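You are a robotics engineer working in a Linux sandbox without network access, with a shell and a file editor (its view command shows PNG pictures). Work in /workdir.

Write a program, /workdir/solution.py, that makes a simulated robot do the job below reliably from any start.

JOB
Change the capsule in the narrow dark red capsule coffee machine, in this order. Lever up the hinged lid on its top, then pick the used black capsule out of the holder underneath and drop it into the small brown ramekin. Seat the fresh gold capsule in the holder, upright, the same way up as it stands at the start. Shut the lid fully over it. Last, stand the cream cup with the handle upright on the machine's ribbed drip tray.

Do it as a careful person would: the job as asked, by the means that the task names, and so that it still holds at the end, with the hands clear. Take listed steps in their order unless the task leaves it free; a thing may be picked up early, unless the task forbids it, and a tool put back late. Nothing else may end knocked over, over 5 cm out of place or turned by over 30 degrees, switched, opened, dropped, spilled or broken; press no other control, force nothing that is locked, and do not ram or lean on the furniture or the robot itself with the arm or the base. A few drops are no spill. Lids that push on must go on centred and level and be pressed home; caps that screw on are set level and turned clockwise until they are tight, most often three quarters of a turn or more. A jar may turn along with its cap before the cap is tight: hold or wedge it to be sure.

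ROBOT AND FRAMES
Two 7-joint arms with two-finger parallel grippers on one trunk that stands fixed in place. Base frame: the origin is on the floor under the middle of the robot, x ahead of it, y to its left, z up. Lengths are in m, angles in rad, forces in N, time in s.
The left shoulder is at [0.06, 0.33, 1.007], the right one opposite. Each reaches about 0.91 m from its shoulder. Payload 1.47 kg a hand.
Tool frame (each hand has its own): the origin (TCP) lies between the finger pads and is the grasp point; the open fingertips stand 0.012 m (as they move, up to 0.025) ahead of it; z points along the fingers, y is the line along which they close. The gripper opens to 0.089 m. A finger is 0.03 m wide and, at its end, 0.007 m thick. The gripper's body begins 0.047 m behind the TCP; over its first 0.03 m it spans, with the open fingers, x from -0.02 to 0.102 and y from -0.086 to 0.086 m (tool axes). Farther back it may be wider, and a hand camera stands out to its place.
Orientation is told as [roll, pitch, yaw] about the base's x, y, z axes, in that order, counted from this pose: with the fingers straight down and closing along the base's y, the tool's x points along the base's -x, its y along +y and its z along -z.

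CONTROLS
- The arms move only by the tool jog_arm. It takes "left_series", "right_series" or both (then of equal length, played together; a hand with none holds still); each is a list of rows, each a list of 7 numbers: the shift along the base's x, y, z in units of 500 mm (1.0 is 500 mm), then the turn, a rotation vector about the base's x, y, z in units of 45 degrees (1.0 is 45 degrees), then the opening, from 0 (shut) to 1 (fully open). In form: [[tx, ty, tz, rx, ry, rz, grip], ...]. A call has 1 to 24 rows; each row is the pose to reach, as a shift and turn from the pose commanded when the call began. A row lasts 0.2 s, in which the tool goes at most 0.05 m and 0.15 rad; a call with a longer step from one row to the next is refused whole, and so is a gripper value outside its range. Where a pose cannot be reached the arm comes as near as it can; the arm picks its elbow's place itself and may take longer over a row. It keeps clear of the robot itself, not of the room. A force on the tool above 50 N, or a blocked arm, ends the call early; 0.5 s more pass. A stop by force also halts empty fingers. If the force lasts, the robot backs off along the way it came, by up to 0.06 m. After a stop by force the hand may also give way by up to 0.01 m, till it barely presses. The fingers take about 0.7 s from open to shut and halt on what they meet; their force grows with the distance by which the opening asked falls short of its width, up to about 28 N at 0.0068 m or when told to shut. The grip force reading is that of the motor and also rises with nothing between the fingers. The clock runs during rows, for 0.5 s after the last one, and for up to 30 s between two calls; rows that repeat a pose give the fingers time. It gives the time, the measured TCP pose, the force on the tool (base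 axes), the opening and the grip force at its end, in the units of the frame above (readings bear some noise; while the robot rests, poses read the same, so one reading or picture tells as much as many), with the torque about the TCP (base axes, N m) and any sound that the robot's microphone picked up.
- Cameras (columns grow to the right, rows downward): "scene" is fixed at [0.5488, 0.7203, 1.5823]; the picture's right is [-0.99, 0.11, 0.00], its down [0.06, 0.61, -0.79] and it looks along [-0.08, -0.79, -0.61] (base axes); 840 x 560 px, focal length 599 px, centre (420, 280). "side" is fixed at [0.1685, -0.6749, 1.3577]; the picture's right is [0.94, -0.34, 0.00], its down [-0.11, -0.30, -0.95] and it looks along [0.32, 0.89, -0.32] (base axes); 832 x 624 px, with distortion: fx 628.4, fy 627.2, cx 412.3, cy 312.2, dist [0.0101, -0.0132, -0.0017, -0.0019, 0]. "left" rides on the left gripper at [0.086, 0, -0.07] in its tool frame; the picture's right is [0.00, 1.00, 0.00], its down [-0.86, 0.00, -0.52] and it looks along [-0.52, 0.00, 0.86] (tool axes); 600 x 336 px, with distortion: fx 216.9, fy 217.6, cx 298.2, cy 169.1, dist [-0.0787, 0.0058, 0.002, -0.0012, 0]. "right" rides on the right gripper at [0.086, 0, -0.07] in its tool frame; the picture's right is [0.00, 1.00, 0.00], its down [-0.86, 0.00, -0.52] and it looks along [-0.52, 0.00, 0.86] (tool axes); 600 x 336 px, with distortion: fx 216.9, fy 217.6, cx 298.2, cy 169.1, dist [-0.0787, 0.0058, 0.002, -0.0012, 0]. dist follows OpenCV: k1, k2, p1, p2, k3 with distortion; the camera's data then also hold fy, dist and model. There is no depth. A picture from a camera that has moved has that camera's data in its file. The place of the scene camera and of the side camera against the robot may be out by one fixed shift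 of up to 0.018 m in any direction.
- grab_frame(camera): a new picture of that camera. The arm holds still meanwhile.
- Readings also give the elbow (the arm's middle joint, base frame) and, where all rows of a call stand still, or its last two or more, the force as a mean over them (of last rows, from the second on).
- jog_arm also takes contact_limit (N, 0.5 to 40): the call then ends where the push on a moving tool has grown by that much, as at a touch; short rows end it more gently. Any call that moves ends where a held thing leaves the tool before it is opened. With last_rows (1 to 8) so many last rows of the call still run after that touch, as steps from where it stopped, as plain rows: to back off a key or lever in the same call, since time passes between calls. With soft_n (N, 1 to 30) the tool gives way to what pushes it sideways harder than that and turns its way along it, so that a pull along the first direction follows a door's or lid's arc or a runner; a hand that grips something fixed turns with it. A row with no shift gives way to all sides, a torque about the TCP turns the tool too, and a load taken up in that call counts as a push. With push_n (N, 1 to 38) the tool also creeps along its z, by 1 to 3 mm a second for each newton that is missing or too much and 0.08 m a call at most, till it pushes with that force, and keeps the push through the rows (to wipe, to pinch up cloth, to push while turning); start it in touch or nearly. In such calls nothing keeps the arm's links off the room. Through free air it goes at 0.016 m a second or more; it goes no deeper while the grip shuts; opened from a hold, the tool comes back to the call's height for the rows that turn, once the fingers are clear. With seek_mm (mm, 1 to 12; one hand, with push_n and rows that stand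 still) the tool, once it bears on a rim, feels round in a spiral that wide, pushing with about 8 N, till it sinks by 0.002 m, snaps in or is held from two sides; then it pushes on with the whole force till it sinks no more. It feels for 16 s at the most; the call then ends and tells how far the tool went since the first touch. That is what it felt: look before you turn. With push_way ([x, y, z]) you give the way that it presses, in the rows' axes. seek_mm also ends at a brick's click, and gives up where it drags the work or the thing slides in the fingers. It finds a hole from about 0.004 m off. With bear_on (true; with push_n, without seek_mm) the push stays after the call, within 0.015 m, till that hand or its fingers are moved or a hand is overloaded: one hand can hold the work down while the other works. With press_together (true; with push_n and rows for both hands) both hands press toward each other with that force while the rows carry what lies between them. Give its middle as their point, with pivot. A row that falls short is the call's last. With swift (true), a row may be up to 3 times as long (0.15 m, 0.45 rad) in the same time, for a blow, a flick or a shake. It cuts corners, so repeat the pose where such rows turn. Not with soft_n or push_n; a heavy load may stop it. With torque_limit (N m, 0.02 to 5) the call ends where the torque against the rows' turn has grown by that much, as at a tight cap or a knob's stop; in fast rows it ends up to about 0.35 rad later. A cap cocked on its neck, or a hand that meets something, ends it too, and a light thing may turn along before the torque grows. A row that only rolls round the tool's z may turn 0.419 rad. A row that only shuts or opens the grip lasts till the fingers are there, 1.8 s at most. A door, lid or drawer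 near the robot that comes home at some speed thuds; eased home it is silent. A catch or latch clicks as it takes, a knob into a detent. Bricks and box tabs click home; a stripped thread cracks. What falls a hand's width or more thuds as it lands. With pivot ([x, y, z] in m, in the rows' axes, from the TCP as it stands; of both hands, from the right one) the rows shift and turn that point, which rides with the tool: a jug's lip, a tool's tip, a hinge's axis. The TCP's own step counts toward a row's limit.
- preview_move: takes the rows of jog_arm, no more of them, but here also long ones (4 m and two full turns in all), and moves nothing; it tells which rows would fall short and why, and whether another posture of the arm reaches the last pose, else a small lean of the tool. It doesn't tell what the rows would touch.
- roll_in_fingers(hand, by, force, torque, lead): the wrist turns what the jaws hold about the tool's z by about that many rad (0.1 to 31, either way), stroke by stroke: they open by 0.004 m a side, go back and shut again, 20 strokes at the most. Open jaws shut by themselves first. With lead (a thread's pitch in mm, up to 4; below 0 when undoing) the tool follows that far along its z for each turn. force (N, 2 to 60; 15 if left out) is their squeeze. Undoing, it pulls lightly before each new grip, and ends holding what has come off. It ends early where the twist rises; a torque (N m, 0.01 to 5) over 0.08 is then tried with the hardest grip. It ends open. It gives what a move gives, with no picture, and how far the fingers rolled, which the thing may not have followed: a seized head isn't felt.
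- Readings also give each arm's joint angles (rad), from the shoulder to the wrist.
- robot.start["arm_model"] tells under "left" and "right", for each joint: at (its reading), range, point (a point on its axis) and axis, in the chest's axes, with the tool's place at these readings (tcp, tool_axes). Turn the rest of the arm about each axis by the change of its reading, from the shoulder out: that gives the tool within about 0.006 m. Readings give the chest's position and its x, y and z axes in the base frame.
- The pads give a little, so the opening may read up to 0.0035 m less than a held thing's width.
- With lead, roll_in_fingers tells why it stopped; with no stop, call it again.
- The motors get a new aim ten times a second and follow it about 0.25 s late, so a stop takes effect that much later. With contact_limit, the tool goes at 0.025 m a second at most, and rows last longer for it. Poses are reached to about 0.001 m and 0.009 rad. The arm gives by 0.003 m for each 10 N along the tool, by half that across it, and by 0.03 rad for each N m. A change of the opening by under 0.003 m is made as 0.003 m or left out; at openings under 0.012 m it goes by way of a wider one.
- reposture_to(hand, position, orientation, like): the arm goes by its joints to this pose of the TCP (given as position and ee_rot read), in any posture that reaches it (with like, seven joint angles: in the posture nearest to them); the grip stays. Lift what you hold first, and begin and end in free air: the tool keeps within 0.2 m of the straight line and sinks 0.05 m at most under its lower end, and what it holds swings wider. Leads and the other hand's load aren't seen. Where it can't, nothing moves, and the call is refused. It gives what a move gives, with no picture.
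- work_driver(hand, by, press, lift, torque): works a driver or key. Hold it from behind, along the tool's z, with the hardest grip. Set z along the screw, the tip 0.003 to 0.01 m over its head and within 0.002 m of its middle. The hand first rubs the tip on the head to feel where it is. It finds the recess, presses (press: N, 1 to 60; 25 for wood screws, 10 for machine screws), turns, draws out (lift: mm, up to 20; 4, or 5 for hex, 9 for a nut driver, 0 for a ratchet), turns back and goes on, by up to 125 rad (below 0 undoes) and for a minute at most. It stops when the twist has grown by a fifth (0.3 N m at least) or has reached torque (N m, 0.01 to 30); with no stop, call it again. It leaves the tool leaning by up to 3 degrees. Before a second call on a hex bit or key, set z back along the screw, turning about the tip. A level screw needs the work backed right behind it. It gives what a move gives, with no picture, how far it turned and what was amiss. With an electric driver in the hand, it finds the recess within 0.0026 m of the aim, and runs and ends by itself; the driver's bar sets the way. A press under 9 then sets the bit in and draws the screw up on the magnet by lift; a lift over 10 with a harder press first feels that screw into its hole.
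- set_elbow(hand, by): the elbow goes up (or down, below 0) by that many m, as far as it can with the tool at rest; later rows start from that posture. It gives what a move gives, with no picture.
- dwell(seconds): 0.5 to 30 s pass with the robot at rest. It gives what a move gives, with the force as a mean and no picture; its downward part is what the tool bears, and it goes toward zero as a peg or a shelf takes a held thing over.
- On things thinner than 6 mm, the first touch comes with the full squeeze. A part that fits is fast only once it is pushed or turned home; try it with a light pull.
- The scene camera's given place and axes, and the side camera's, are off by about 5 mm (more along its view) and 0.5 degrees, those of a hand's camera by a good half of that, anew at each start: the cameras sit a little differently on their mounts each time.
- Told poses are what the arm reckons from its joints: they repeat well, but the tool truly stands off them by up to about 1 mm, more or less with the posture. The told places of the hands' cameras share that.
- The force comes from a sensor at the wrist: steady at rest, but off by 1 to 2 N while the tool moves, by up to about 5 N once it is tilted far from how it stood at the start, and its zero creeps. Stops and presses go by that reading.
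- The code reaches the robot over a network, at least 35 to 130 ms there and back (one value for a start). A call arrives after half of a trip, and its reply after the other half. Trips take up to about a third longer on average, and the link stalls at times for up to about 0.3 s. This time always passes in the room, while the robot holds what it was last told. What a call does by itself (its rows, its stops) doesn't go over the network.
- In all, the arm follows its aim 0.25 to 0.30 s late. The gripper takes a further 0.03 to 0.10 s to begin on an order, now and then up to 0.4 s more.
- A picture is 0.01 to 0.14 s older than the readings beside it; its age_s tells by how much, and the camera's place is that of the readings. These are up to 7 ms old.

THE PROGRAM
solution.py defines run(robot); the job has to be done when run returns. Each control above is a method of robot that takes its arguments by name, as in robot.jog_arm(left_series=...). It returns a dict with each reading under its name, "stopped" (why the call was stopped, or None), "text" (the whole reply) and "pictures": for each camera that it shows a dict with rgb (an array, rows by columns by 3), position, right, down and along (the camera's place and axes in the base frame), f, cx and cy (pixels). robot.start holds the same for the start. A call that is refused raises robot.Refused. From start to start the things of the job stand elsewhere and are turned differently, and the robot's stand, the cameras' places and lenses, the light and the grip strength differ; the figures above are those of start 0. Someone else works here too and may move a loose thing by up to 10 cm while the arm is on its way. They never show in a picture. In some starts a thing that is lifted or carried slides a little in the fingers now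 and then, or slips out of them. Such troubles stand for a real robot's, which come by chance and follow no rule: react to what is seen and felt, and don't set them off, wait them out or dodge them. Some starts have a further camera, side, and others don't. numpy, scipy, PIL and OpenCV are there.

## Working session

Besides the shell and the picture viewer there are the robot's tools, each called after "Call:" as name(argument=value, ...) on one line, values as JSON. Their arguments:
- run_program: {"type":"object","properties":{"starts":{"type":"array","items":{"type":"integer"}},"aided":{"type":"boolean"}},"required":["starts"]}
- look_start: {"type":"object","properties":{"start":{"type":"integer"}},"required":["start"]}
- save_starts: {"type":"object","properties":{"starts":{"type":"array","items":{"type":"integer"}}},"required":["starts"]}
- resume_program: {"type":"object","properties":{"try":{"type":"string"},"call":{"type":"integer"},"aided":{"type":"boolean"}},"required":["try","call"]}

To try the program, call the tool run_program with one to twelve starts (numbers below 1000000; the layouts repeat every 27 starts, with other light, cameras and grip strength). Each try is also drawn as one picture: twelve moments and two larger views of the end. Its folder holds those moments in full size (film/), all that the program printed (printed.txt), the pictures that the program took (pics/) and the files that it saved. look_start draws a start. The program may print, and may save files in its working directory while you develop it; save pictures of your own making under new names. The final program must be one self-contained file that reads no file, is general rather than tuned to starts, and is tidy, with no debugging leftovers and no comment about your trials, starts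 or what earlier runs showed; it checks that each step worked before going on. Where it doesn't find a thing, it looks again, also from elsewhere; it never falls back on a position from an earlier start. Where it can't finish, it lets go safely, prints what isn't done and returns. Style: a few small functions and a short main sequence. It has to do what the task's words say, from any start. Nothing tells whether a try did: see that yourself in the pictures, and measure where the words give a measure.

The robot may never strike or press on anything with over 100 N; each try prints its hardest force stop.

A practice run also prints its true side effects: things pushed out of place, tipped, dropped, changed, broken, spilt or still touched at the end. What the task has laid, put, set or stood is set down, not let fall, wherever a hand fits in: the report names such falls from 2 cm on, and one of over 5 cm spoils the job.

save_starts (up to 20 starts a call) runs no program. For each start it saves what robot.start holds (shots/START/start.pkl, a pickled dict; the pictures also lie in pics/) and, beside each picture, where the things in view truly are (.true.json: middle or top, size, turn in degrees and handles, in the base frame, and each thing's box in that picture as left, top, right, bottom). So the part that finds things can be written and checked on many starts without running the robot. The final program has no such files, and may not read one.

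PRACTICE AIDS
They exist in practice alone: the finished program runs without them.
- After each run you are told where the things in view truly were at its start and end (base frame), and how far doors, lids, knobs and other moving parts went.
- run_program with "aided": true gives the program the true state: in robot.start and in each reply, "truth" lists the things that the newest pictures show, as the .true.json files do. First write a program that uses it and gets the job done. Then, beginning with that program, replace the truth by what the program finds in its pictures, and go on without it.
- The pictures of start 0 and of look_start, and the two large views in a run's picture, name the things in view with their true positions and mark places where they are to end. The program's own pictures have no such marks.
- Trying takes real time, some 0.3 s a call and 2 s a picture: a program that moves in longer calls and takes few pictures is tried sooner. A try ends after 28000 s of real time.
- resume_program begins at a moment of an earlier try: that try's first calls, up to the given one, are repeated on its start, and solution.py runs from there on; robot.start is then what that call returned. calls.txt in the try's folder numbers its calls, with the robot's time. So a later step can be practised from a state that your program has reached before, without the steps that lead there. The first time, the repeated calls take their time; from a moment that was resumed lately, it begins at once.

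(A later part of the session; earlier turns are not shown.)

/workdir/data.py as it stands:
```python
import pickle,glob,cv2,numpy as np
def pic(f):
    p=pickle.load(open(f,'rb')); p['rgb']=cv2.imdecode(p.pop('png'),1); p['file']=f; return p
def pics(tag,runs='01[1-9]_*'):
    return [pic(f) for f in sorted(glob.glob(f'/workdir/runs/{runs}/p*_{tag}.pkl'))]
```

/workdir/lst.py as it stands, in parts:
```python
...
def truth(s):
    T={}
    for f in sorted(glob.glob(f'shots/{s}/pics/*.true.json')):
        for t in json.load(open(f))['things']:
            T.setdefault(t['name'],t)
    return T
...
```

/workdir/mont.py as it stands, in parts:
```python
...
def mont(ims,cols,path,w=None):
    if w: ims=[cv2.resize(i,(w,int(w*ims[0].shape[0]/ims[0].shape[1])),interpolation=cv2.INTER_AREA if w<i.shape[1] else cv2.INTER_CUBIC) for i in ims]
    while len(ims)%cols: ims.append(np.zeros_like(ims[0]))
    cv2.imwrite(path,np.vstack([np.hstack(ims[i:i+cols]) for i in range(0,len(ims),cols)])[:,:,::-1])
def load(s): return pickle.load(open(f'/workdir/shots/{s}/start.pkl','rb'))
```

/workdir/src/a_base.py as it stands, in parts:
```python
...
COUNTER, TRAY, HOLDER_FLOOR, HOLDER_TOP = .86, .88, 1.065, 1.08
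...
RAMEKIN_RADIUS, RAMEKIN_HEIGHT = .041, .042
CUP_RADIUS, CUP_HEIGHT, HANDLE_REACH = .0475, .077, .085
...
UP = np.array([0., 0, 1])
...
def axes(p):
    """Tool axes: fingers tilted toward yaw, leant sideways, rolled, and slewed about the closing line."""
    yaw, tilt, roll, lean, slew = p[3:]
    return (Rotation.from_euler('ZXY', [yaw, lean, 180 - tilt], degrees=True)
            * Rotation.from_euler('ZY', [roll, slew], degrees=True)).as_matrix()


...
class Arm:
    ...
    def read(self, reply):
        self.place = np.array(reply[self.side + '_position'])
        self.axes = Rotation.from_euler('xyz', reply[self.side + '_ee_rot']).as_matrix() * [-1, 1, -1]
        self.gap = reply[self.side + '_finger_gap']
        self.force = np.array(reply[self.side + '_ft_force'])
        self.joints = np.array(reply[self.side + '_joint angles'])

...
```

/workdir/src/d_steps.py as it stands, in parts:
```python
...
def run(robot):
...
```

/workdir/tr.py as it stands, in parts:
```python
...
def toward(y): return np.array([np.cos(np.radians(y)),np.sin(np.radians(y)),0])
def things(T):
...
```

```bash
cd /workdir && cat > src/c_view.py <<'E'
# ---------------------------------------------------------------- pictures

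class View:
    """A picture, as colours (log red/green, log blue/green, log green) and edges, with its camera."""

    def __init__(self, picture, mount=(0, 0, 0)):
        self.axes = np.array([picture['right'], picture['down'], picture['along']])
        self.place = picture['position'] + mount @ self.axes
        self.focus = np.array([picture['f'], picture.get('fy', picture['f'])])
        self.centre = np.array([picture['cx'], picture['cy']])
        self.lens = picture.get('dist', np.zeros(5))
        light = cv2.GaussianBlur(np.log(picture['rgb'].astype(np.float32) + 8), (0, 0), .8)
        self.colours = light - light[..., 1:2] * np.float32([1, 0, 1])
        dx, dy = (cv2.Sobel(light, -1, *order, scale=1 / 8) for order in ((1, 0), (0, 1)))
        self.edges = np.dstack([(dx * dx).sum(2), (dx * dy).sum(2), (dy * dy).sum(2)])

    def pixels(self, points):
        seen = (points - self.place) @ self.axes.T
        depth = np.maximum(seen[..., 2], .01)
        x, y = (np.clip(seen[..., k] / depth, -2, 2) for k in (0, 1))
        k1, k2, p1, p2, _ = self.lens
        square = x * x + y * y
        scale = 1 + square * (k1 + k2 * square) + 2 * (p1 * y + p2 * x)
        pixels = np.stack([x * scale + p2 * square, y * scale + p1 * square], -1) * self.focus + self.centre
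        return pixels.astype(np.float32)

    def sample(self, layer, points):
        """A layer's values at rows of points; zero outside the picture."""
        return cv2.remap(layer, self.pixels(points), None, cv2.INTER_LINEAR)

    def likeness(self, colour):
        """From 0 to 1, how well each pixel lies within a colour's bounds."""
        low, high = np.float32(colour).T
        return np.clip(np.minimum(self.colours - low, high - self.colours).min(2) / .1 + .5, 0, 1)

    def edge(self, strokes):
        """For each row of short strokes (two points each), how clearly edges run along them."""
        ends = self.pixels(strokes)
        x, y = np.moveaxis(ends[..., 1, :] - ends[..., 0, :], -1, 0)
        xx, xy, yy = np.moveaxis(cv2.remap(self.edges, ends.mean(-2), None, cv2.INTER_LINEAR), -1, 0)
        along = np.clip((xx * x * x + 2 * xy * x * y + yy * y * y) / (x * x + y * y + 1e-9), 0, xx + yy)
        return ((xx + yy - along) ** .25 - along ** .25).mean(-1)


def strokes(*lines, length=.005):
    """Cuts lines, each given by its corners, into short strokes."""
    pieces = []
    for line in lines:
        for a, b in zip(line, line[1:]):
            cuts = np.linspace(a, b, int(np.linalg.norm(np.subtract(b, a)) / length) + 2)
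            pieces += zip(cuts, cuts[1:])
    return np.array(pieces)


def mirrored(*lines):
    return [np.multiply(line, [1, side, 1]) for line in lines for side in (1, -1)]


def best(score, guess, spans, steps, rounds=3):
    """Searches ever finer grids round a guess; returns the numbers with the highest score, and that score."""
    for _ in range(rounds):
        counts = np.round(np.divide(spans, steps))
        grid = guess + np.array(list(product(*(np.arange(-n, n + 1) for n in counts)))) * steps
        scores = np.concatenate([score(part) for part in np.array_split(grid, len(grid) // 500 + 1)])
        guess, spans, steps = grid[scores.argmax()], steps, np.divide(steps, 2)
    return guess, scores.max()


# The outline of the open fingers, in tool axes.
FINGERS = strokes(*mirrored([(-.0158, .0444, -.018), (-.0148, .0444, .008)], [(-.011, .0444, .0112), (.011, .0444, .0112)],
                            [(.015, .0455, .0088), (.015, .0495, .0095)], [(.015, .051, .005), (.015, .054, -.018)]), length=.002)
E
cat > pl.py <<'E'
import sys,os,time
src=''.join(open('/workdir/src/'+f).read() for f in os.environ.get('SRC','a_base.py b_room.py c_view.py').split())
exec(compile(src,'src','exec'),globals())
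from data import *; from mont import *; from tr import things; from lst import truth
np.set_printoptions(precision=2,suppress=True,linewidth=200)
CAM=np.array([[0,1,0],[-.855,0,-.519],[-.519,0,.855]])
def toolview(p): return View(dict(p,position=np.array([.086,0,-.07]),right=CAM[0],down=CAM[1],along=CAM[2]))
def mount(ps):
    V=[toolview(p) for p in ps]
    return best(lambda g:sum(v.edge(FINGERS-(g@CAM)[:,None,None]) for v in V)/len(V),np.zeros(3),[.006]*3,[.001]*3,4)
def draw(p,v,S,z=3,box=None,flip=True,col=(0,255,0),im=None):
    if im is None: im=cv2.resize((255*(p['rgb']/255)**.7).astype(np.uint8),None,fx=z,fy=z,interpolation=cv2.INTER_CUBIC)
    px=(v.pixels(S)+.5)*z-.5
    if px.ndim==3: px=px.mean(1)
    for q in px: cv2.circle(im,tuple(int(round(c)) for c in q),1,col,-1)
    return im
def crop(im,v,c,z,w,h,flip=True):
    x,y=((v.pixels(np.array(c))+.5)*z).astype(int); im=cv2.copyMakeBorder(im,2000,2000,2000,2000,0)[2000+y-h//2:2000+y+h//2,2000+x-w//2:2000+x+w//2]
    return im[::-1,::-1].copy() if flip else im.copy()
E
python3 - <<'E'
from pl import *
M=[]
for s in range(40):
    d=load(s)
    for c in('left','right'):
        m,sc=mount([d['pictures'][c]]); M.append(np.r_[m*1000,sc])
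M=np.array(M); print(M.mean(0),M.std(0),np.abs(M).max(0),M[:,3].min())
for r in sorted(glob.glob('runs/013*'))[:5]:
    print(r,[ (f.split('_')[-2],np.round(mount([pic(f)])[0]*1000,1).tolist()) for f in sorted(glob.glob(r+'/p*left.pkl')) if any(k in f for k in('p02','machine','holder','seated'))], mount([load(int(r.split('start')[1]))['pictures']['left']])[0]*1000)
E
```

```text
[-0.2   0.1   0.07  0.32] [2.   2.04 3.29 0.05] [5.38 5.5  7.75 0.44] 0.20307300984859467
runs/013_start13 [('things', [0.5, 1.8, -4.1]), ('machine', [0.6, 1.4, -3.1]), ('holder', [0.6, 1.8, -4.1]), ('seated', [0.6, 1.4, -3.6])] [ 0.38  1.75 -4.5 ]
runs/013_start15 [('things', [1.8, 2.0, 1.6]), ('machine', [1.6, 2.5, 1.6]), ('holder', [1.6, 2.5, 1.6]), ('seated', [1.6, 2.4, 1.0])] [1.63 2.5  1.75]
runs/013_start16 [('things', [-0.9, 1.0, 0.9])] [-0.88  0.    1.63]
runs/013_start19 [('things', [-1.6, 2.4, 1.8]), ('machine', [-1.6, 2.8, 2.0]), ('holder', [-1.8, 2.5, 1.4]), ('seated', [-1.8, 2.5, 1.4])] [-3.75  2.12 -5.12]
runs/013_start22 [('things', [2.1, -0.4, 4.6]), ('machine', [2.3, -0.5, 4.6]), ('holder', [2.1, -0.1, 4.6]), ('seated', [2.1, -0.1, 4.5])] [ 1.   -0.25  1.63]
```

```bash
cd /workdir && cat >> pl.py <<'E'
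import functools
@functools.lru_cache(None)
def runmount(run,cam):
    s=int(run.split('start')[1]); ps=[]
    for f in sorted(glob.glob(run+f'/p*_{cam}.pkl')):
        p=pic(f)
        if any(k in f for k in('p02','p03','machine','holder','seated','_open')): ps.append(p)
    import json
    ps.append(dict(ps[0],rgb=cv2.imread(run+f'/pics/000_{cam}.png')[:,:,::-1]))
    v=toolview(dict(ps[0],rgb=np.mean([p['rgb'] for p in ps],0)))
    return best(lambda g:v.edge(FINGERS-(g@CAM)[:,None,None]),np.zeros(3),[.006,.006,.01],[.001]*3,4)[0]
def view(p): return View(p,runmount(os.path.dirname(p['file']),p['cam']) if p['cam'] in('left','right') else np.zeros(3))
def place(S,m):
    m=np.atleast_2d(m); c,s=np.cos(np.radians(m[:,2])),np.sin(np.radians(m[:,2])); sh=(-1,)+(1,)*(S.ndim-1); c=c.reshape(sh); s=s.reshape(sh)
    return np.stack([m[:,0].reshape(sh)+c*S[...,0]-s*S[...,1],m[:,1].reshape(sh)+s*S[...,0]+c*S[...,1],S[...,2]+0*c],-1)
def orthoavg(P,o,ex,ey,w,h,res):
    X,Y=np.meshgrid(np.arange(int(w/res))*res,np.arange(int(h/res))*res)
    G=np.array(o)+X[...,None]*np.array(ex)+Y[...,None]*np.array(ey); A=[]
    for p in P:
        v=view(p); A.append(cv2.remap(p['rgb'],v.pixels(place(G,things(p['T'])['machine'])[0]),None,cv2.INTER_CUBIC))
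    return (255*(np.mean(A,0)/255)**.6).astype(np.uint8)
E
python3 - <<'E'
from pl import *; from geo import grid
M=pics('machine_*'); H=pics('holder_*')+pics('seated_*'); print(len(M),len(H))
r=.00025
a=grid(orthoavg(M,[.07,.08,.88],[0,-1,0],[-1,0,0],.16,.17,r),r,.08,.07,-1,-1,.01)
b=grid(orthoavg(M,[-.044,.08,1.15],[0,-1,0],[0,0,-1],.16,.17,r),r,.08,1.15,-1,-1,.01)
c=grid(orthoavg(H,[.07,.08,1.08],[0,-1,0],[-1,0,0],.16,.17,r),r,.08,.07,-1,-1,.01)
d=grid(orthoavg(H,[-.044,.08,1.15],[0,-1,0],[0,0,-1],.16,.17,r),r,.08,1.15,-1,-1,.01)
mont([a,b,c,d],2,'v/a.png')
E
```

```text
21 27
```

View /workdir/v/a.png

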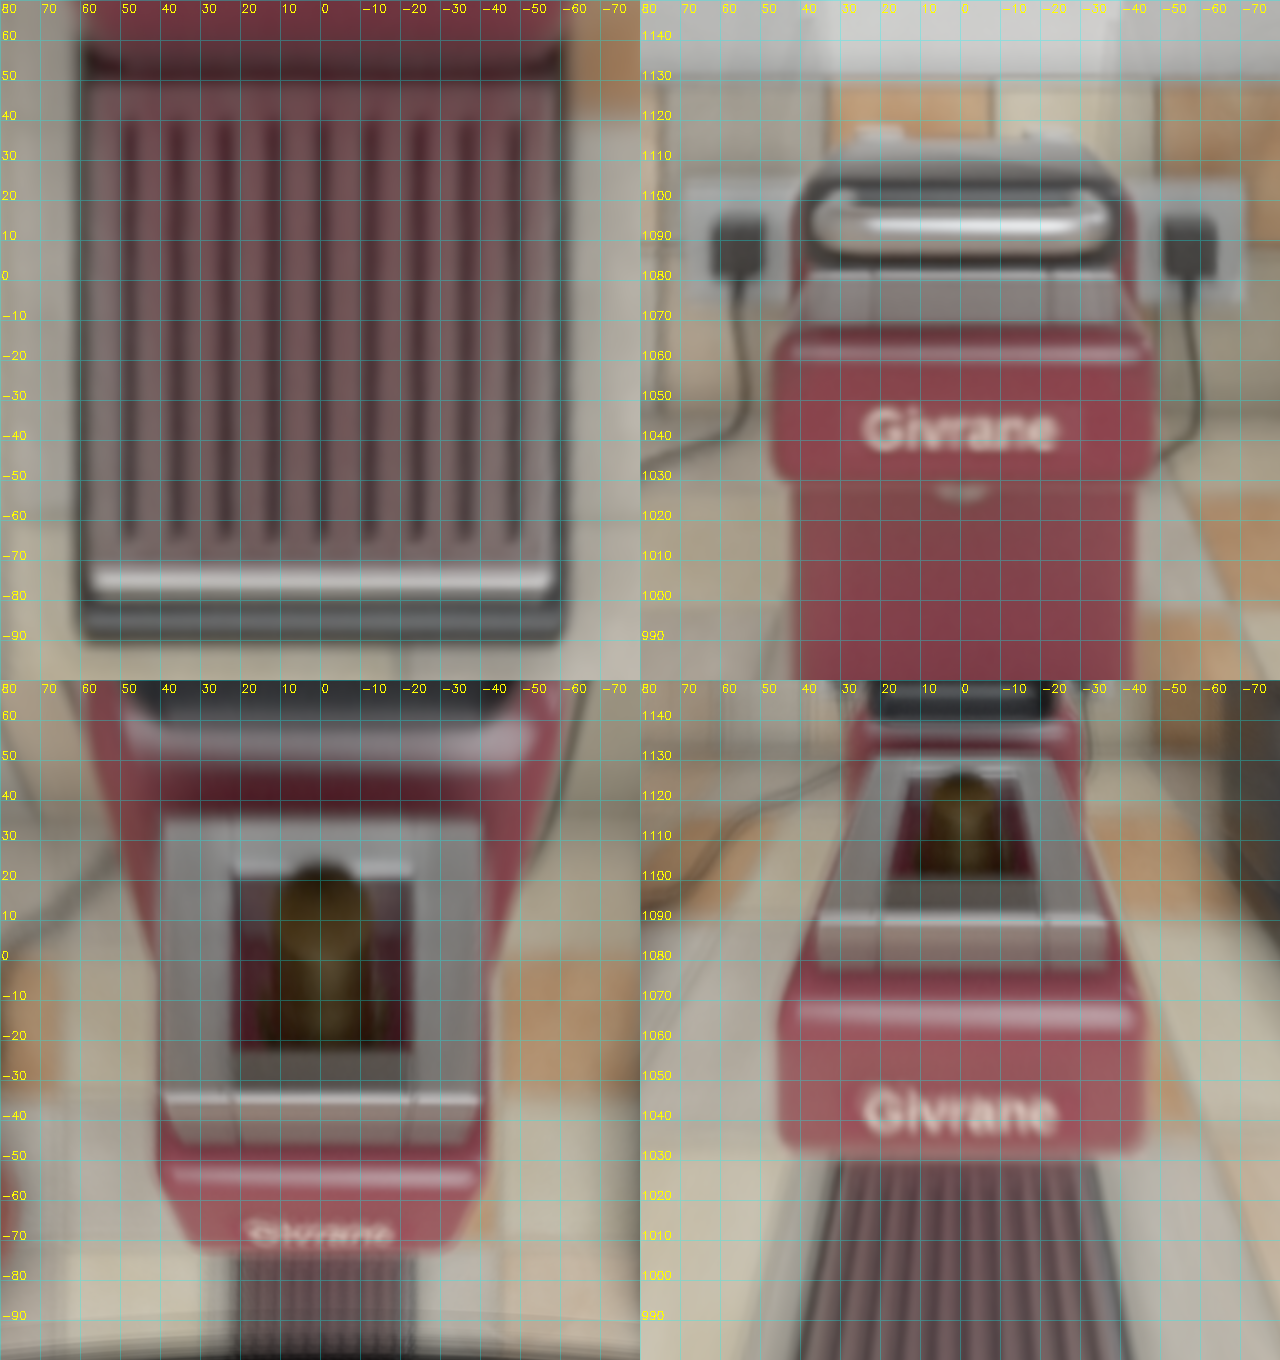

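```bash
cd /workdir && cat > src/c_mod.py <<'E'


# Bounds of colours, as a View has them.
CRIMSON = (.45, 2), (.03, 1), (2, 5)
BROWN = (.44, .85), (-1.2, -.45), (2.8, 4.75)
CREAM = (-.1, .09), (-.2, .05), (4.2, 6)
GOLD = (.12, .55), (-1.6, -.5), (2.5, 6)
BLACK = (-.3, .3), (-.35, .3), (0, 3.6)

# In the machine's frame: points within its red parts, and its edges.
RED_PARTS = np.array([*product((.06, .11, .16), (-.045, .045), (.9, .96, 1.02, 1.07)),
                      *product((-.035, 0, .03), (-.04, 0, .04), (1.035, 1.055))])
FRONT_EDGES = mirrored([(-.034, 0, 1.08), (-.034, .036, 1.08)], [(-.034, 0, 1.066), (-.034, .036, 1.066)],
                       [(-.039, .0475, 1.034), (-.039, .0475, 1.058)], [(-.042, 0, 1.0275), (-.042, .04, 1.0275)])
MACHINE_EDGES = strokes(*FRONT_EDGES, *mirrored(
    [(-.076, 0, .86), (-.076, .06, .86)], [(-.07, .063, .868), (.045, .063, .868)], [(-.071, 0, .88), (-.071, .055, .88)],
    [(.05, 0, .88), (.05, .055, .88)], [(.052, .06, .9), (.052, .06, 1.)]), length=.01)
HOLDER_EDGES = strokes(*FRONT_EDGES, *mirrored(
    [(-.022, 0, 1.08), (-.022, .022, 1.08), (.022, .022, 1.08)], [(-.034, .0392, 1.08), (.034, .0392, 1.08), (.034, .015, 1.08)]))


def placed(points, places):
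    """A model's points for each of several places (x, y, yaw)."""
    turns = Rotation.from_euler('z', places[:, 2:], degrees=True).as_matrix()
    moved = points.reshape(-1, 3) @ turns.transpose(0, 2, 1) + (places * [1, 1, 0])[:, None]
    return moved.reshape(len(places), *points.shape)


def edge_score(views, model):
    return lambda places: np.mean([view.edge(placed(model, places)) for view in views], 0)


def colour_score(views, colour, model):
    layers = [view.likeness(colour) for view in views]
    return lambda places: np.mean([view.sample(layer, placed(model, places)).mean(1) for view, layer in zip(views, layers)], 0)
E
sed -i "s/a_base.py b_room.py c_view.py/a_base.py b_room.py c_view.py c_mod.py/" pl.py
python3 - <<'E'
from pl import *
for s in range(40):
    d=load(s); m=things(truth(s))['machine']; t=time.time()
    V=[View(d['pictures'][c]) for c in('left','right','scene')]
    red=colour_score(V,CRIMSON,RED_PARTS); e=edge_score(V[:2],MACHINE_EDGES)
    a,sa=best(red,[.6,0,0],[.3,.7,90],[.025,.025,15],2)
    b,sb=best(lambda p:e(p)+.3*red(p),a,[.04,.04,24],[.005,.005,4],2)
    print(s,(a-m)*[1000,1000,1],round(sa,2),(b-m)*[1000,1000,1],round(sb,2),round(e(b[None])[0],2),round(time.time()-t,1))
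E
```

```text
0 [-410. -865. -105.] 0.0 [-410. -845.  -81.] 0.02 0.02 0.5
1 [-360. -815. -105.] 0.0 [-397.5 -770.   -85. ] 0.02 0.02 0.5
2 [-410. -765. -105.] 0.0 [-430. -735.  -79.] 0.04 0.04 0.5
3 [-410. -765. -105.] 0.0 [-450. -720.  -77.] 0.03 0.03 0.5
4 [-360. -865. -105.] 0.0 [-327.5 -885.   -91. ] 0.02 0.02 0.5
5 [-460. -815. -105.] 0.0 [-477.5 -777.5  -85. ] 0.04 0.04 0.5
6 [-410. -865. -105.] 0.0 [-412.5 -850.   -79. ] 0.03 0.03 0.5
7 [-410. -765. -105.] 0.0 [-442.5 -725.   -79. ] 0.03 0.03 0.5
8 [-410. -815. -105.] 0.0 [-430. -785.  -81.] 0.02 0.02 0.5
9 [-410. -815. -105.] 0.0 [-435. -785.  -77.] 0.03 0.03 0.5
10 [-360. -815. -105.] 0.0 [-325. -775.  -89.] 0.02 0.02 0.5
11 [-360. -865. -105.] 0.0 [-330. -910.  -91.] 0.02 0.02 0.5
12 [-410. -765. -105.] 0.0 [-450. -770.  -85.] 0.03 0.03 0.5
13 [-410. -865. -105.] 0.0 [-415. -835.  -79.] 0.03 0.03 0.5
14 [-410. -815. -105.] 0.0 [-450. -775.  -85.] 0.04 0.04 0.5
15 [-360. -815. -105.] 0.0 [-405. -775.  -81.] 0.03 0.03 0.4
16 [-344. -304.  -60.] 0.0 [-349. -339.  -78.] 0.03 0.03 0.5
17 [-410. -865. -105.] 0.0 [-410. -840.  -81.] 0.03 0.03 0.4
18 [-410. -815. -105.] 0.0 [-452.5 -770.   -79. ] 0.03 0.03 0.4
19 [-410. -815. -105.] 0.0 [-420. -790.  -81.] 0.04 0.04 0.4
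20 [-410. -865. -105.] 0.0 [-410.  -847.5  -79. ] 0.03 0.03 0.4
21 [-460. -815. -105.] 0.0 [-485. -775.  -89.] 0.04 0.04 0.4
22 [-460. -765. -105.] 0.0 [-487.5 -732.5  -93. ] 0.04 0.04 0.5
23 [-460. -815. -105.] 0.0 [-445. -805.  -81.] 0.03 0.03 0.5
24 [-460. -865. -105.] 0.0 [-475. -820.  -83.] 0.04 0.04 0.4
25 [-460. -765. -105.] 0.0 [-485. -730.  -85.] 0.04 0.04 0.4
26 [-410. -865. -105.] 0.0 [-412.5 -832.5  -79. ] 0.03 0.03 0.5
27 [-410. -865. -105.] 0.0 [-417.5 -825.   -77. ] 0.03 0.03 0.4
28 [-360. -815. -105.] 0.0 [-320. -770.  -89.] 0.02 0.02 0.5
29 [-410. -765. -105.] 0.0 [-430.  -737.5  -79. ] 0.03 0.03 0.4
30 [-410. -765. -105.] 0.0 [-440.  -722.5  -79. ] 0.04 0.04 0.5
31 [-360. -865. -105.] 0.0 [-400. -835.  -83.] 0.02 0.02 0.4
32 [-460. -815. -105.] 0.0 [-480.  -772.5  -89. ] 0.04 0.04 0.4
33 [-410. -865. -105.] 0.0 [-415.  -822.5  -77. ] 0.03 0.03 0.4
34 [-410. -765. -105.] 0.0 [-440. -755.  -83.] 0.03 0.03 0.4
35 [-410. -815. -105.] 0.0 [-425.  -772.5  -81. ] 0.03 0.03 0.4
36 [-410. -815. -105.] 0.0 [-425.  -777.5  -81. ] 0.03 0.03 0.4
37 [-360. -815. -105.] 0.0 [-395. -780.  -85.] 0.02 0.02 0.5
38 [-360. -865. -105.] 0.0 [-322.5 -872.5  -89. ] 0.03 0.03 0.4
39 [-410. -765. -105.] 0.0 [-430.  -732.5  -81. ] 0.03 0.03 0.5
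```

```bash
cd /workdir && python3 - <<'E'
from pl import *
rng=np.random.default_rng(0)
for tag,mod in(('machine',MACHINE_EDGES),('holder',HOLDER_EDGES),('seated',HOLDER_EDGES),('hover',HOLDER_EDGES),('seat1',HOLDER_EDGES)):
  R=[]
  for p in pics(tag+'_*'):
    m=things(p['T'])['machine']; v=view(p); t=time.time()
    b,sb=best(edge_score([v],mod),m+rng.uniform(-1,1,3)*[.008,.008,3],[.016,.016,6],[.002,.002,1.5],4)
    e=b-m; R.append([e[:2]@toward(m[2])[:2]*1000,e[:2]@toward(m[2]+90)[:2]*1000,e[2],sb])
  R=np.array(R); print(tag,len(R),'mean',R.mean(0),'sd',R.std(0),'min',R.min(0),'max',R.max(0),time.time()-t)
E
```

```text
machine 21 mean [-1.15 -0.55  0.02  0.46] sd [1.36 1.02 0.31 0.04] min [-3.11 -2.62 -0.69  0.41] max [1.49 2.06 0.55 0.53] 0.08843374252319336
holder 14 mean [ 0.38 -0.32 -0.08  0.39] sd [0.99 0.94 0.38 0.03] min [-1.32 -2.41 -0.72  0.35] max [2.07 1.2  1.03 0.46] 0.08306312561035156
seated 13 mean [ 0.42 -0.16 -0.15  0.38] sd [0.87 1.15 0.51 0.03] min [-0.75 -1.89 -1.19  0.34] max [1.71 2.46 0.71 0.43] 0.0836489200592041
hover 15 mean [-0.46 -1.3  -0.66  0.37] sd [3.88 5.32 1.63 0.1 ] min [-14.34 -20.85  -6.65   0.  ] max [2.83 3.34 0.63 0.43] 0.08328390121459961
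seat1 13 mean [ 0.49  0.08 -0.16  0.36] sd [1.09 1.03 0.41 0.02] min [-0.91 -1.29 -0.8   0.33] max [2.73 2.42 0.72 0.39] 0.08434104919433594
```

```bash
cd /workdir && python3 - <<'E'
s=open('src/c_view.py').read()
s=s.replace("        self.colours = light - light[..., 1:2] * np.float32([1, 0, 1])\n","        red, green, blue = cv2.split(light)\n        self.colours = np.dstack([red - green, blue - green, green])\n")
open('src/c_view.py','w').write(s)
E
python3 - <<'E'
from pl import *
R=[]
for s in range(40):
    d=load(s); m=things(truth(s))['machine']; t=time.time()
    V=[View(d['pictures'][c]) for c in('left','right','scene')]
    red=colour_score(V,CRIMSON,RED_PARTS); e=edge_score(V[:2],MACHINE_EDGES)
    a,sa=best(red,[.6,0,0],[.3,.7,90],[.025,.025,15],2)
    b,sb=best(lambda p:e(p)+.3*red(p),a,[.04,.04,24],[.005,.005,4],2)
    R.append(np.r_[(a-m)*[1000,1000,1],round(sa,2),(b-m)*[1000,1000,1],round(sb,2),round(e(b[None])[0],2),round(time.time()-t,1)])
R=np.array(R); print(R.min(0),R.max(0),R[16],sep='\n'); print(R[np.abs(R[:,4:7]).max(1)>9])
E
```

```text
[-60.   -52.5  -45.     0.3  -25.    -7.5  -17.     0.18   0.1    0.4 ]
[ 2.5  60.   22.5   0.55  5.   15.    3.5   0.5   0.36  0.5 ]
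[ -6.5   58.5  -22.5    0.44  -6.5   13.5    3.5    0.33   0.21   0.4 ]
[[-60.   -40.    15.     0.35 -15.    -5.     1.     0.28   0.2    0.4 ]
 [-10.    60.   -45.     0.39  -2.5   15.   -17.     0.18   0.1    0.4 ]
 [-60.   -40.    15.     0.4  -15.    -2.5    1.     0.4    0.29   0.4 ]
 [-60.   -40.    15.     0.37 -15.     0.     1.     0.36   0.27   0.4 ]
 [ -6.5   58.5  -22.5    0.44  -6.5   13.5    3.5    0.33   0.21   0.4 ]
 [-60.   -40.    15.     0.4  -15.     0.     1.     0.34   0.22   0.5 ]
 [-60.   -40.    15.     0.35 -25.     0.     1.     0.29   0.2    0.4 ]
 [-60.   -40.    15.     0.45 -15.     0.     1.     0.34   0.21   0.4 ]
 [-35.    10.     0.     0.49 -10.     0.     2.     0.46   0.32   0.4 ]
 [-60.   -40.    15.     0.42 -22.5   -2.5    1.     0.33   0.22   0.4 ]]
```

```bash
cd /workdir && python3 - <<'E'
from pl import *
for nv,w in((2,.3),(3,.3),(3,.5)):
  R=[]
  for s in range(40):
    d=load(s); m=things(truth(s))['machine']; t=time.time()
    V=[View(d['pictures'][c]) for c in('left','right','scene')]
    red=colour_score(V,CRIMSON,RED_PARTS); e=edge_score(V[:nv],MACHINE_EDGES)
    a,sa=best(red,[.6,0,0],[.3,.7,90],[.025,.025,15],1)
    b,sb=best(lambda p:e(p)+w*red(p),a,[.08,.08,55],[.005,.005,5],2)
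    R.append(np.r_[(a-m)*[1000,1000,1],round(sa,2),(b-m)*[1000,1000,1],round(sb,2),round(e(b[None])[0],2),round(time.time()-t,1)])
  R=np.array(R); print(nv,w,R.min(0),R.max(0),R[16],sep='\n'); print(R[np.abs(R[:,4:7]).max(1)>13])
E
```

```text
2
0.3
[-60.   -40.   -45.     0.29 -10.    -7.5    0.     0.36   0.27   1.5 ]
[-10.    71.    15.     0.55   5.     6.     2.5    0.5    0.39   1.8 ]
[-19.    71.   -15.     0.43  -6.5    6.     2.5    0.4    0.28   1.6 ]
[]
3
0.3
[-60.   -40.   -45.     0.29 -12.5   -7.5    0.     0.27   0.2    2.2 ]
[-10.    71.    15.     0.55  10.     6.     2.5    0.46   0.35   2.5 ]
[-19.    71.   -15.     0.43  -4.     6.     0.     0.34   0.22   2.3 ]
[]
3
0.5
[-60.   -40.   -45.     0.29 -20.    -7.5   -2.5    0.33   0.18   2.3 ]
[-10.    71.    15.     0.55  12.5    6.     2.5    0.55   0.35   2.6 ]
[-19.    71.   -15.     0.43  -4.     6.     0.     0.42   0.22   2.4 ]
[[-60.   -40.    15.     0.35 -20.    -5.     0.     0.33   0.18   2.4 ]]
```

```bash
cd /workdir && cat >> src/c_mod.py <<'E'


def ring(radius, height, count=24):
    return np.array([radius * toward(angle) + height * UP for angle in np.linspace(0, 360, count + 1)])


def vessel_score(views, radius, height, colour):
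    """Scores places for an open vessel: an edge along its rim, its colour within and another round it."""
    rim = edge_score(views, strokes(ring(radius, height, 32), length=.02))
    within = colour_score(views, colour, np.r_[ring(.8 * radius, height, 10), ring(.45 * radius, .6 * height, 5)])
    round_it = colour_score(views, colour, ring(radius + .013, height, 12))
    return lambda places: rim(places) + .25 * (within(places) - round_it(places))
E
cat > t_v.py <<'E'
from pl import *
def sets():
    for s in range(40):
        d=load(s); yield f's{s}',[View(d['pictures'][c]) for c in('left','right','scene')],things(truth(s))
    for r in sorted(glob.glob('runs/01[2-9]*')):
        F=sorted(glob.glob(r+'/p*_things_*.pkl'))
        for i in range(0,len(F),3):
            P=[pic(f) for f in F[i:i+3]]; yield r[5:]+f'#{i//3}',[view(p) for p in P],things(P[-1]['T'])
if __name__=='__main__':
  R={'ramekin':[],'cup':[]}; N=[]
  for name,V,o in sets():
    m=o['machine']; N.append(name)
    G=place(np.array(list(product(np.arange(-.3,.08,.004),np.arange(-.68,.4,.004),[0]))),m)[0]
    for k,(r,h,c) in {'ramekin':(RAMEKIN_RADIUS,RAMEKIN_HEIGHT,BROWN),'cup':(CUP_RADIUS,CUP_HEIGHT,CREAM)}.items():
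        f=vessel_score(V,r,COUNTER+h,c) if 0 else vessel_score(V,r,h,c)
        for v in V: v.place=v.place-COUNTER*UP
        t=time.time(); S=np.concatenate([f(p) for p in np.array_split(G,50)])
        for v in V: v.place=v.place+COUNTER*UP
        d=np.linalg.norm((G-o[k])[:,:2],axis=1); near=d<.025
        R[k].append([S[near].max(),S[~near].max(),d[near][S[near].argmax()]*1000,time.time()-t])
  for k in R:
    a=np.array(R[k]); print(k,a.min(0),np.median(a,0),a.max(0))
    for i in np.argsort(a[:,0]-a[:,1])[:8]: print('  ',N[i],a[i])
E
python3 t_v.py
```

```text
ramekin [0.22 0.09 1.   0.68] [0.42 0.17 3.16 0.73] [0.51 0.27 9.43 0.84]
   012_start12#3 [0.22 0.13 2.   0.76]
   012_start7#2 [0.33 0.22 1.01 0.74]
   013_start7#0 [0.33 0.2  3.61 0.83]
   012_start7#0 [0.33 0.2  3.61 0.73]
   012_start7#1 [0.33 0.2  1.   0.73]
   s7 [0.33 0.2  3.61 0.72]
   012_start23#0 [0.3  0.16 9.43 0.81]
   s18 [0.4  0.26 1.41 0.72]
cup [0.11 0.12 1.09 0.7 ] [0.27 0.15 3.89 0.74] [ 0.38  0.22 19.61  0.84]
   013_start22#0 [0.11 0.14 6.56 0.76]
   013_start22#1 [0.12 0.14 4.78 0.74]
   s37 [0.2  0.18 9.25 0.74]
   012_start7#1 [ 0.19  0.16 19.61  0.74]
   013_start7#1 [ 0.19  0.16 19.61  0.84]
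   012_start23#0 [0.18 0.15 4.26 0.75]
   012_start7#2 [0.2  0.16 1.27 0.74]
   s8 [0.21 0.17 7.81 0.72]
```

```bash
cd /workdir && python3 - <<'E'
from pl import *
ims=[]
for r in ['013_start22','013_start7','012_start23','013_start16']:
    F=sorted(glob.glob('runs/'+r+'/p*_things_*.pkl'))[:3]
    for f in F:
        p=pic(f); v=view(p); o=things(p['T']); im=draw(p,v,ring(CUP_RADIUS,CUP_HEIGHT)+o['cup'],1)
        if p['cam']!='scene': im=im[::-1,::-1]
        ims.append(cv2.resize(im,(600,336 if p['cam']!='scene' else 400))[-336:])
mont(ims,3,'v/a.png')
E
```

```text
(no output)
```

View /workdir/v/a.png

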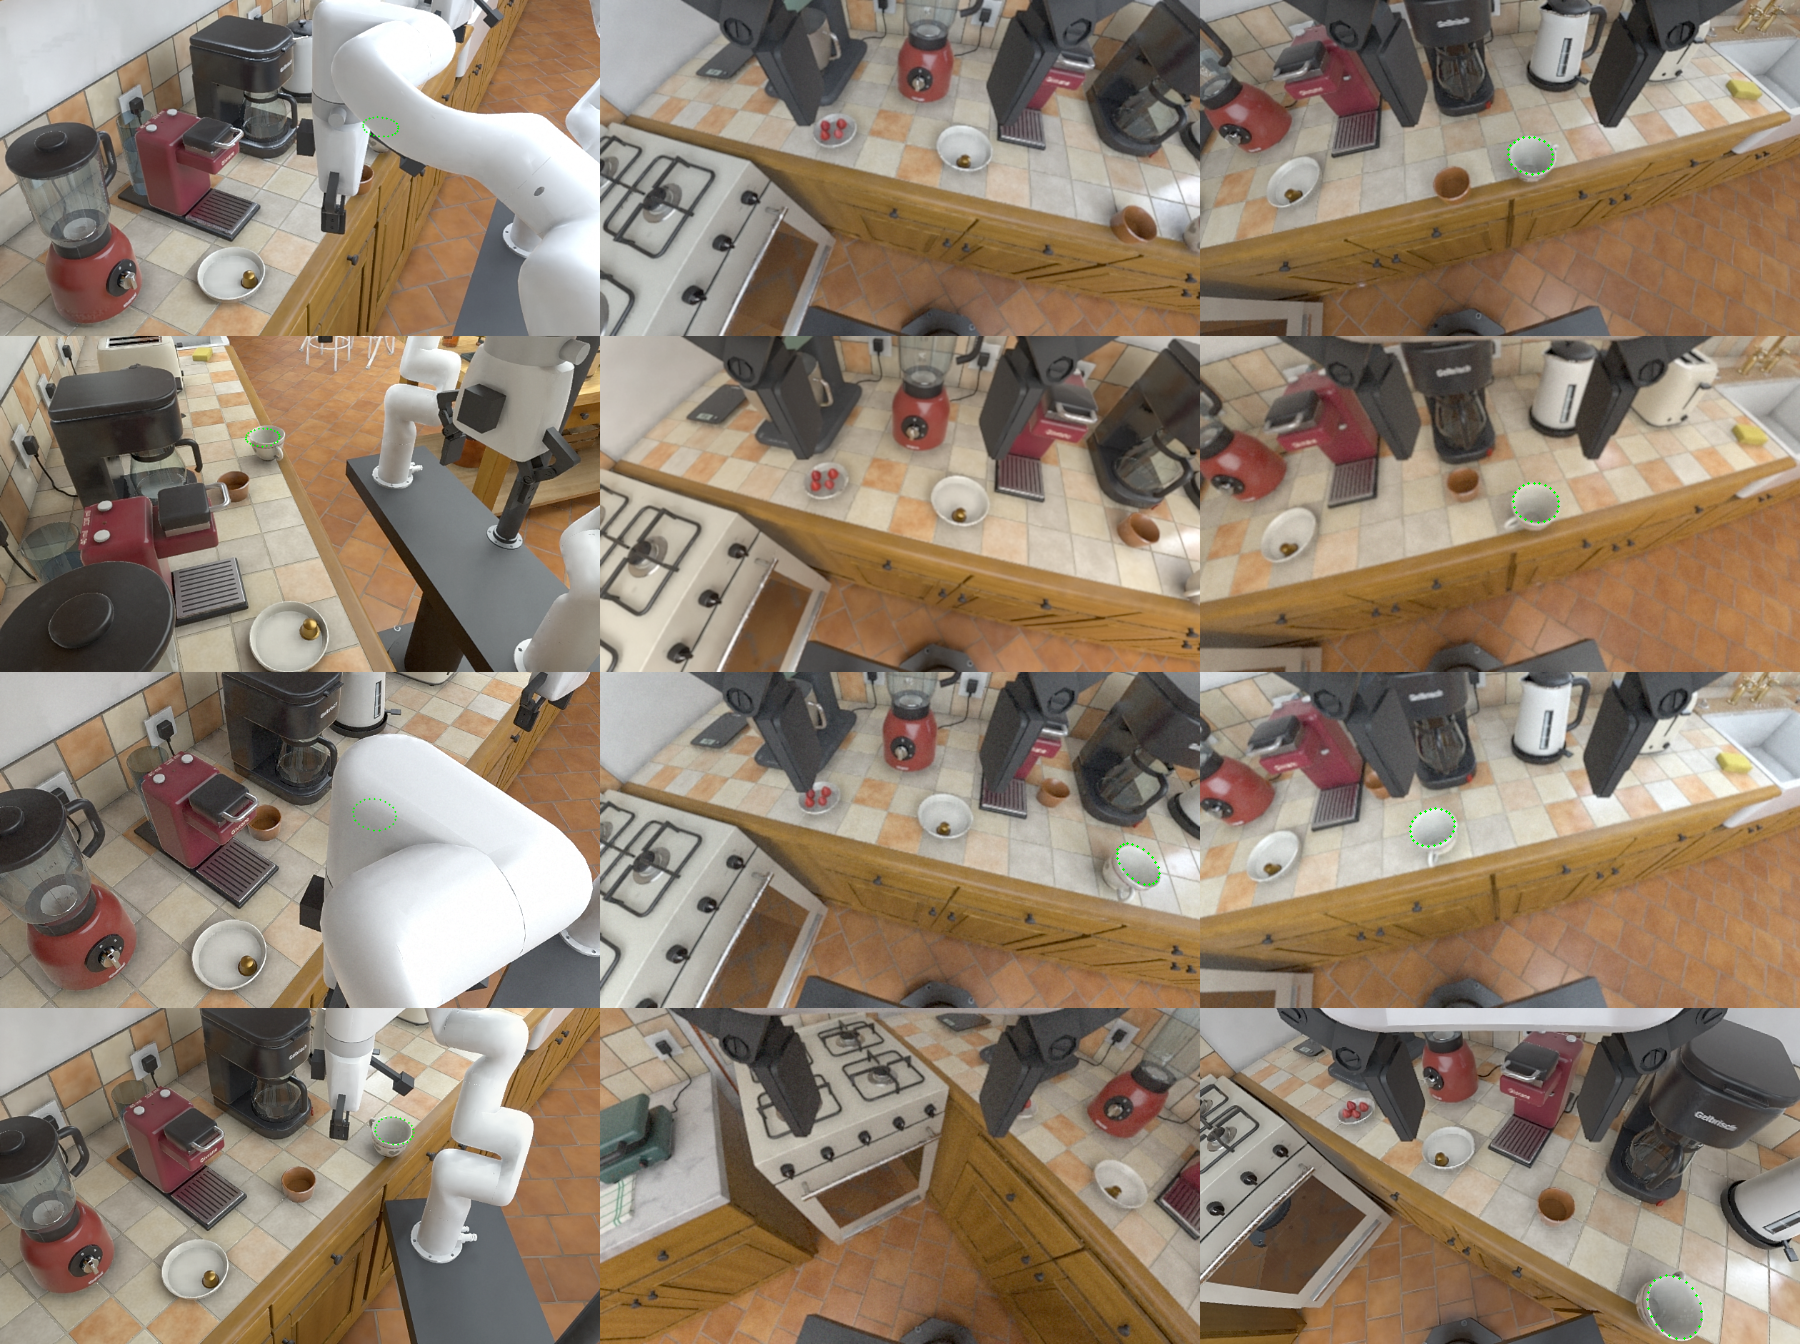

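```bash
cd /workdir && cat > t_v2.py <<'E'
from t_v import *
D=[]
for name,V,o in sets():
    if name[0]=='s' and int(name[1:])>26 or name[0]!='s' and name[-1] not in '01': continue
    m=o['machine']
    G=place(np.array(list(product(np.arange(-.3,.08,.004),np.arange(-.68,.4,.004),[0]))),m)[0]
    d=np.linalg.norm((G-o['cup'])[:,:2],axis=1); near=d<.025
    radius,height=CUP_RADIUS,COUNTER+CUP_HEIGHT; F=[]
    for v in V:
        fs=[edge_score([v], strokes(ring(radius, height, 32), length=.02)),colour_score([v],CREAM,np.r_[ring(.8 * radius, height, 10), ring(.45 * radius, height-.03, 5)]),colour_score([v],CREAM,ring(radius+.013,height,12)),
           edge_score([v], strokes(ring(radius-.003, height, 32), length=.02)), edge_score([v], strokes(ring(radius+.009, height, 32), length=.02))]
        F.append([np.concatenate([f(p) for p in np.array_split(G,50)]) for f in fs])
    D.append((name,np.float32(F),near,G))
pickle.dump(D,open('/tmp/D.pkl','wb'))
E
python3 t_v2.py; python3 - <<'E'
import pickle,numpy as np
np.set_printoptions(precision=2,suppress=True,linewidth=200)
D=pickle.load(open('/tmp/D.pkl','rb'))
def ev(w,comb,verbose=False):
    R=[]
    for name,F,near,G in D:
        S=comb(np.einsum('vkn,k->vn',F,w)); R.append([S[near].max(),S[~near].max(),*G[~near][S[~near].argmax()][:2]])
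    R=np.array(R); i=np.argsort(R[:,0]/R[:,1])
    print(w,'true min %.2f med %.2f false med %.2f max %.2f'%(R[:,0].min(),np.median(R[:,0]),np.median(R[:,1]),R[:,1].max()),'ratio',(R[:,0]/R[:,1])[i[:5]],[(D[k][0],R[k,2:].round(2).tolist()) for k in i[:2]])
for nm,comb in(('mean',lambda S:S.mean(0)),('max',lambda S:S.max(0)),('p3',lambda S:(S.clip(0)**3).sum(0)**(1/3))):
    print(nm)
    for w in([1,.25,-.25,0,0],[1,.1,-.1,0,0],[1,.15,0,0,0],[1,.1,0,0,-.5],[.5,.1,-.05,.5,0],[1,.15,-.05,0,-.3],[.7,.15,-.05,.3,-.3],[0,.15,-.05,1,0]): ev(np.array(w),comb)
E
```

```text
mean
[ 1.    0.25 -0.25  0.    0.  ] true min 0.12 med 0.27 false med 0.15 max 0.22 ratio [0.84 0.85 1.16 1.2  1.22] [('013_start22#0', [0.78, 0.21]), ('013_start22#1', [0.81, -0.35])]
[ 1.   0.1 -0.1  0.   0. ] true min 0.10 med 0.22 false med 0.11 max 0.16 ratio [0.88 0.88 1.19 1.22 1.25] [('013_start22#0', [0.73, -0.41]), ('013_start22#1', [0.81, -0.35])]
[1.   0.15 0.   0.   0.  ] true min 0.18 med 0.33 false med 0.20 max 0.25 ratio [0.88 0.91 1.04 1.05 1.09] [('013_start22#0', [0.57, -0.07]), ('013_start22#1', [0.57, -0.07])]
[ 1.   0.1  0.   0.  -0.5] true min 0.13 med 0.24 false med 0.15 max 0.17 ratio [0.86 0.97 1.03 1.05 1.07] [('013_start22#0', [0.73, -0.41]), ('013_start22#1', [0.48, -0.1])]
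[ 0.5   0.1  -0.05  0.5   0.  ] true min 0.11 med 0.23 false med 0.13 max 0.17 ratio [0.83 0.95 1.14 1.15 1.16] [('013_start22#0', [0.73, -0.41]), ('013_start22#1', [0.55, 0.11])]
[ 1.    0.15 -0.05  0.   -0.3 ] true min 0.14 med 0.27 false med 0.16 max 0.20 ratio [0.89 0.98 1.1  1.12 1.15] [('013_start22#0', [0.73, -0.41]), ('013_start22#1', [0.57, 0.13])]
[ 0.7   0.15 -0.05  0.3  -0.3 ] true min 0.14 med 0.26 false med 0.16 max 0.19 ratio [0.85 0.94 1.07 1.09 1.1 ] [('013_start22#0', [0.73, -0.41]), ('013_start22#1', [0.57, 0.19])]
[ 0.    0.15 -0.05  1.    0.  ] true min 0.14 med 0.26 false med 0.17 max 0.20 ratio [0.8  0.84 1.08 1.08 1.09] [('013_start22#1', [0.57, 0.19]), ('013_start22#0', [0.57, 0.21])]
max
[ 1.    0.25 -0.25  0.    0.  ] true min 0.32 med 0.43 false med 0.35 max 0.39 ratio [0.92 0.97 1.02 1.03 1.05] [('013_start4#1', [0.4, -0.52]), ('s0', [0.45, -0.47])]
[ 1.   0.1 -0.1  0.   0. ] true min 0.27 med 0.35 false med 0.25 max 0.29 ratio [1.12 1.16 1.18 1.18 1.19] [('012_start8#1', [0.68, -0.51]), ('012_start23#0', [0.76, -0.46])]
[1.   0.15 0.   0.   0.  ] true min 0.36 med 0.45 false med 0.34 max 0.38 ratio [1.06 1.14 1.15 1.16 1.16] [('s24', [0.78, -0.44]), ('013_start13#0', [0.71, -0.43])]
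[ 1.   0.1  0.   0.  -0.5] true min 0.31 med 0.37 false med 0.26 max 0.29 ratio [1.19 1.2  1.21 1.22 1.23] [('012_start8#1', [0.68, -0.51]), ('013_start7#0', [0.69, -0.54])]
[ 0.5   0.1  -0.05  0.5   0.  ] true min 0.27 med 0.33 false med 0.26 max 0.31 ratio [1.07 1.08 1.09 1.09 1.09] [('012_start12#1', [0.76, -0.36]), ('013_start7#1', [0.76, -0.35])]
[ 1.    0.15 -0.05  0.   -0.3 ] true min 0.34 med 0.41 false med 0.29 max 0.32 ratio [1.14 1.17 1.2  1.2  1.25] [('012_start8#1', [0.68, -0.51]), ('s24', [0.78, -0.44])]
[ 0.7   0.15 -0.05  0.3  -0.3 ] true min 0.32 med 0.38 false med 0.28 max 0.32 ratio [1.13 1.16 1.18 1.19 1.19] [('012_start8#1', [0.68, -0.51]), ('012_start7#0', [0.69, -0.54])]
[ 0.    0.15 -0.05  1.    0.  ] true min 0.31 med 0.36 false med 0.31 max 0.38 ratio [0.95 0.98 0.99 1.   1.  ] [('012_start12#1', [0.76, -0.36]), ('013_start15#0', [0.71, -0.3])]
p3
[ 1.    0.25 -0.25  0.    0.  ] true min 0.35 med 0.47 false med 0.35 max 0.39 ratio [0.99 1.02 1.03 1.09 1.09] [('013_start4#1', [0.4, -0.52]), ('s0', [0.45, -0.51])]
[ 1.   0.1 -0.1  0.   0. ] true min 0.29 med 0.38 false med 0.25 max 0.29 ratio [1.17 1.18 1.19 1.21 1.21] [('012_start8#1', [0.68, -0.51]), ('s24', [0.78, -0.44])]
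[1.   0.15 0.   0.   0.  ] true min 0.37 med 0.50 false med 0.35 max 0.40 ratio [1.07 1.15 1.17 1.19 1.2 ] [('s24', [0.78, -0.44]), ('013_start7#1', [0.43, -0.4])]
[ 1.   0.1  0.   0.  -0.5] true min 0.31 med 0.41 false med 0.26 max 0.30 ratio [1.21 1.22 1.22 1.24 1.24] [('013_start7#0', [0.69, -0.54]), ('012_start7#0', [0.69, -0.54])]
[ 0.5   0.1  -0.05  0.5   0.  ] true min 0.28 med 0.38 false med 0.26 max 0.31 ratio [1.09 1.09 1.12 1.14 1.15] [('012_start7#1', [0.43, -0.4]), ('013_start7#1', [0.43, -0.4])]
[ 1.    0.15 -0.05  0.   -0.3 ] true min 0.34 med 0.45 false med 0.29 max 0.33 ratio [1.17 1.19 1.2  1.21 1.26] [('s24', [0.78, -0.44]), ('013_start7#1', [0.43, -0.41])]
[ 0.7   0.15 -0.05  0.3  -0.3 ] true min 0.33 med 0.42 false med 0.28 max 0.32 ratio [1.18 1.19 1.19 1.19 1.19] [('012_start7#0', [0.69, -0.54]), ('012_start8#1', [0.68, -0.51])]
[ 0.    0.15 -0.05  1.    0.  ] true min 0.32 med 0.42 false med 0.31 max 0.38 ratio [1.03 1.04 1.04 1.04 1.05] [('013_start22#1', [0.77, -0.35]), ('012_start7#0', [0.43, -0.4])]
```

```bash
cd /workdir && python3 - <<'E'
from pl import *
ims=[]
P=[p for p in pics('cup_*','01[23]*')]
top=[p for p in P if p['position'][2]>1.05]; print(len(P),len(top))
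CUP=np.concatenate([ring(r,z) for r,z in((.022,0),(.036,.018),(.044,.04),(.0475,.077))])
for p in top[:20]:
    v=view(p); o=things(p['T']); H=np.array([o['cup']+r*toward(o['handle'])+z*UP for r,z in((.05,.062),(.06,.067),(.07,.066),(.078,.057),(.079,.045),(.072,.033),(.06,.025),(.048,.021))])
    im=draw(p,v,ring(CUP_RADIUS,CUP_HEIGHT)+o['cup'],2); im=draw(p,v,H,2,im=im,col=(255,0,0))
    ims.append(crop(im,v,o['cup']+.05*UP,2,360,340))
mont(ims,5,'v/a.png')
E
```

```text
49 40
```

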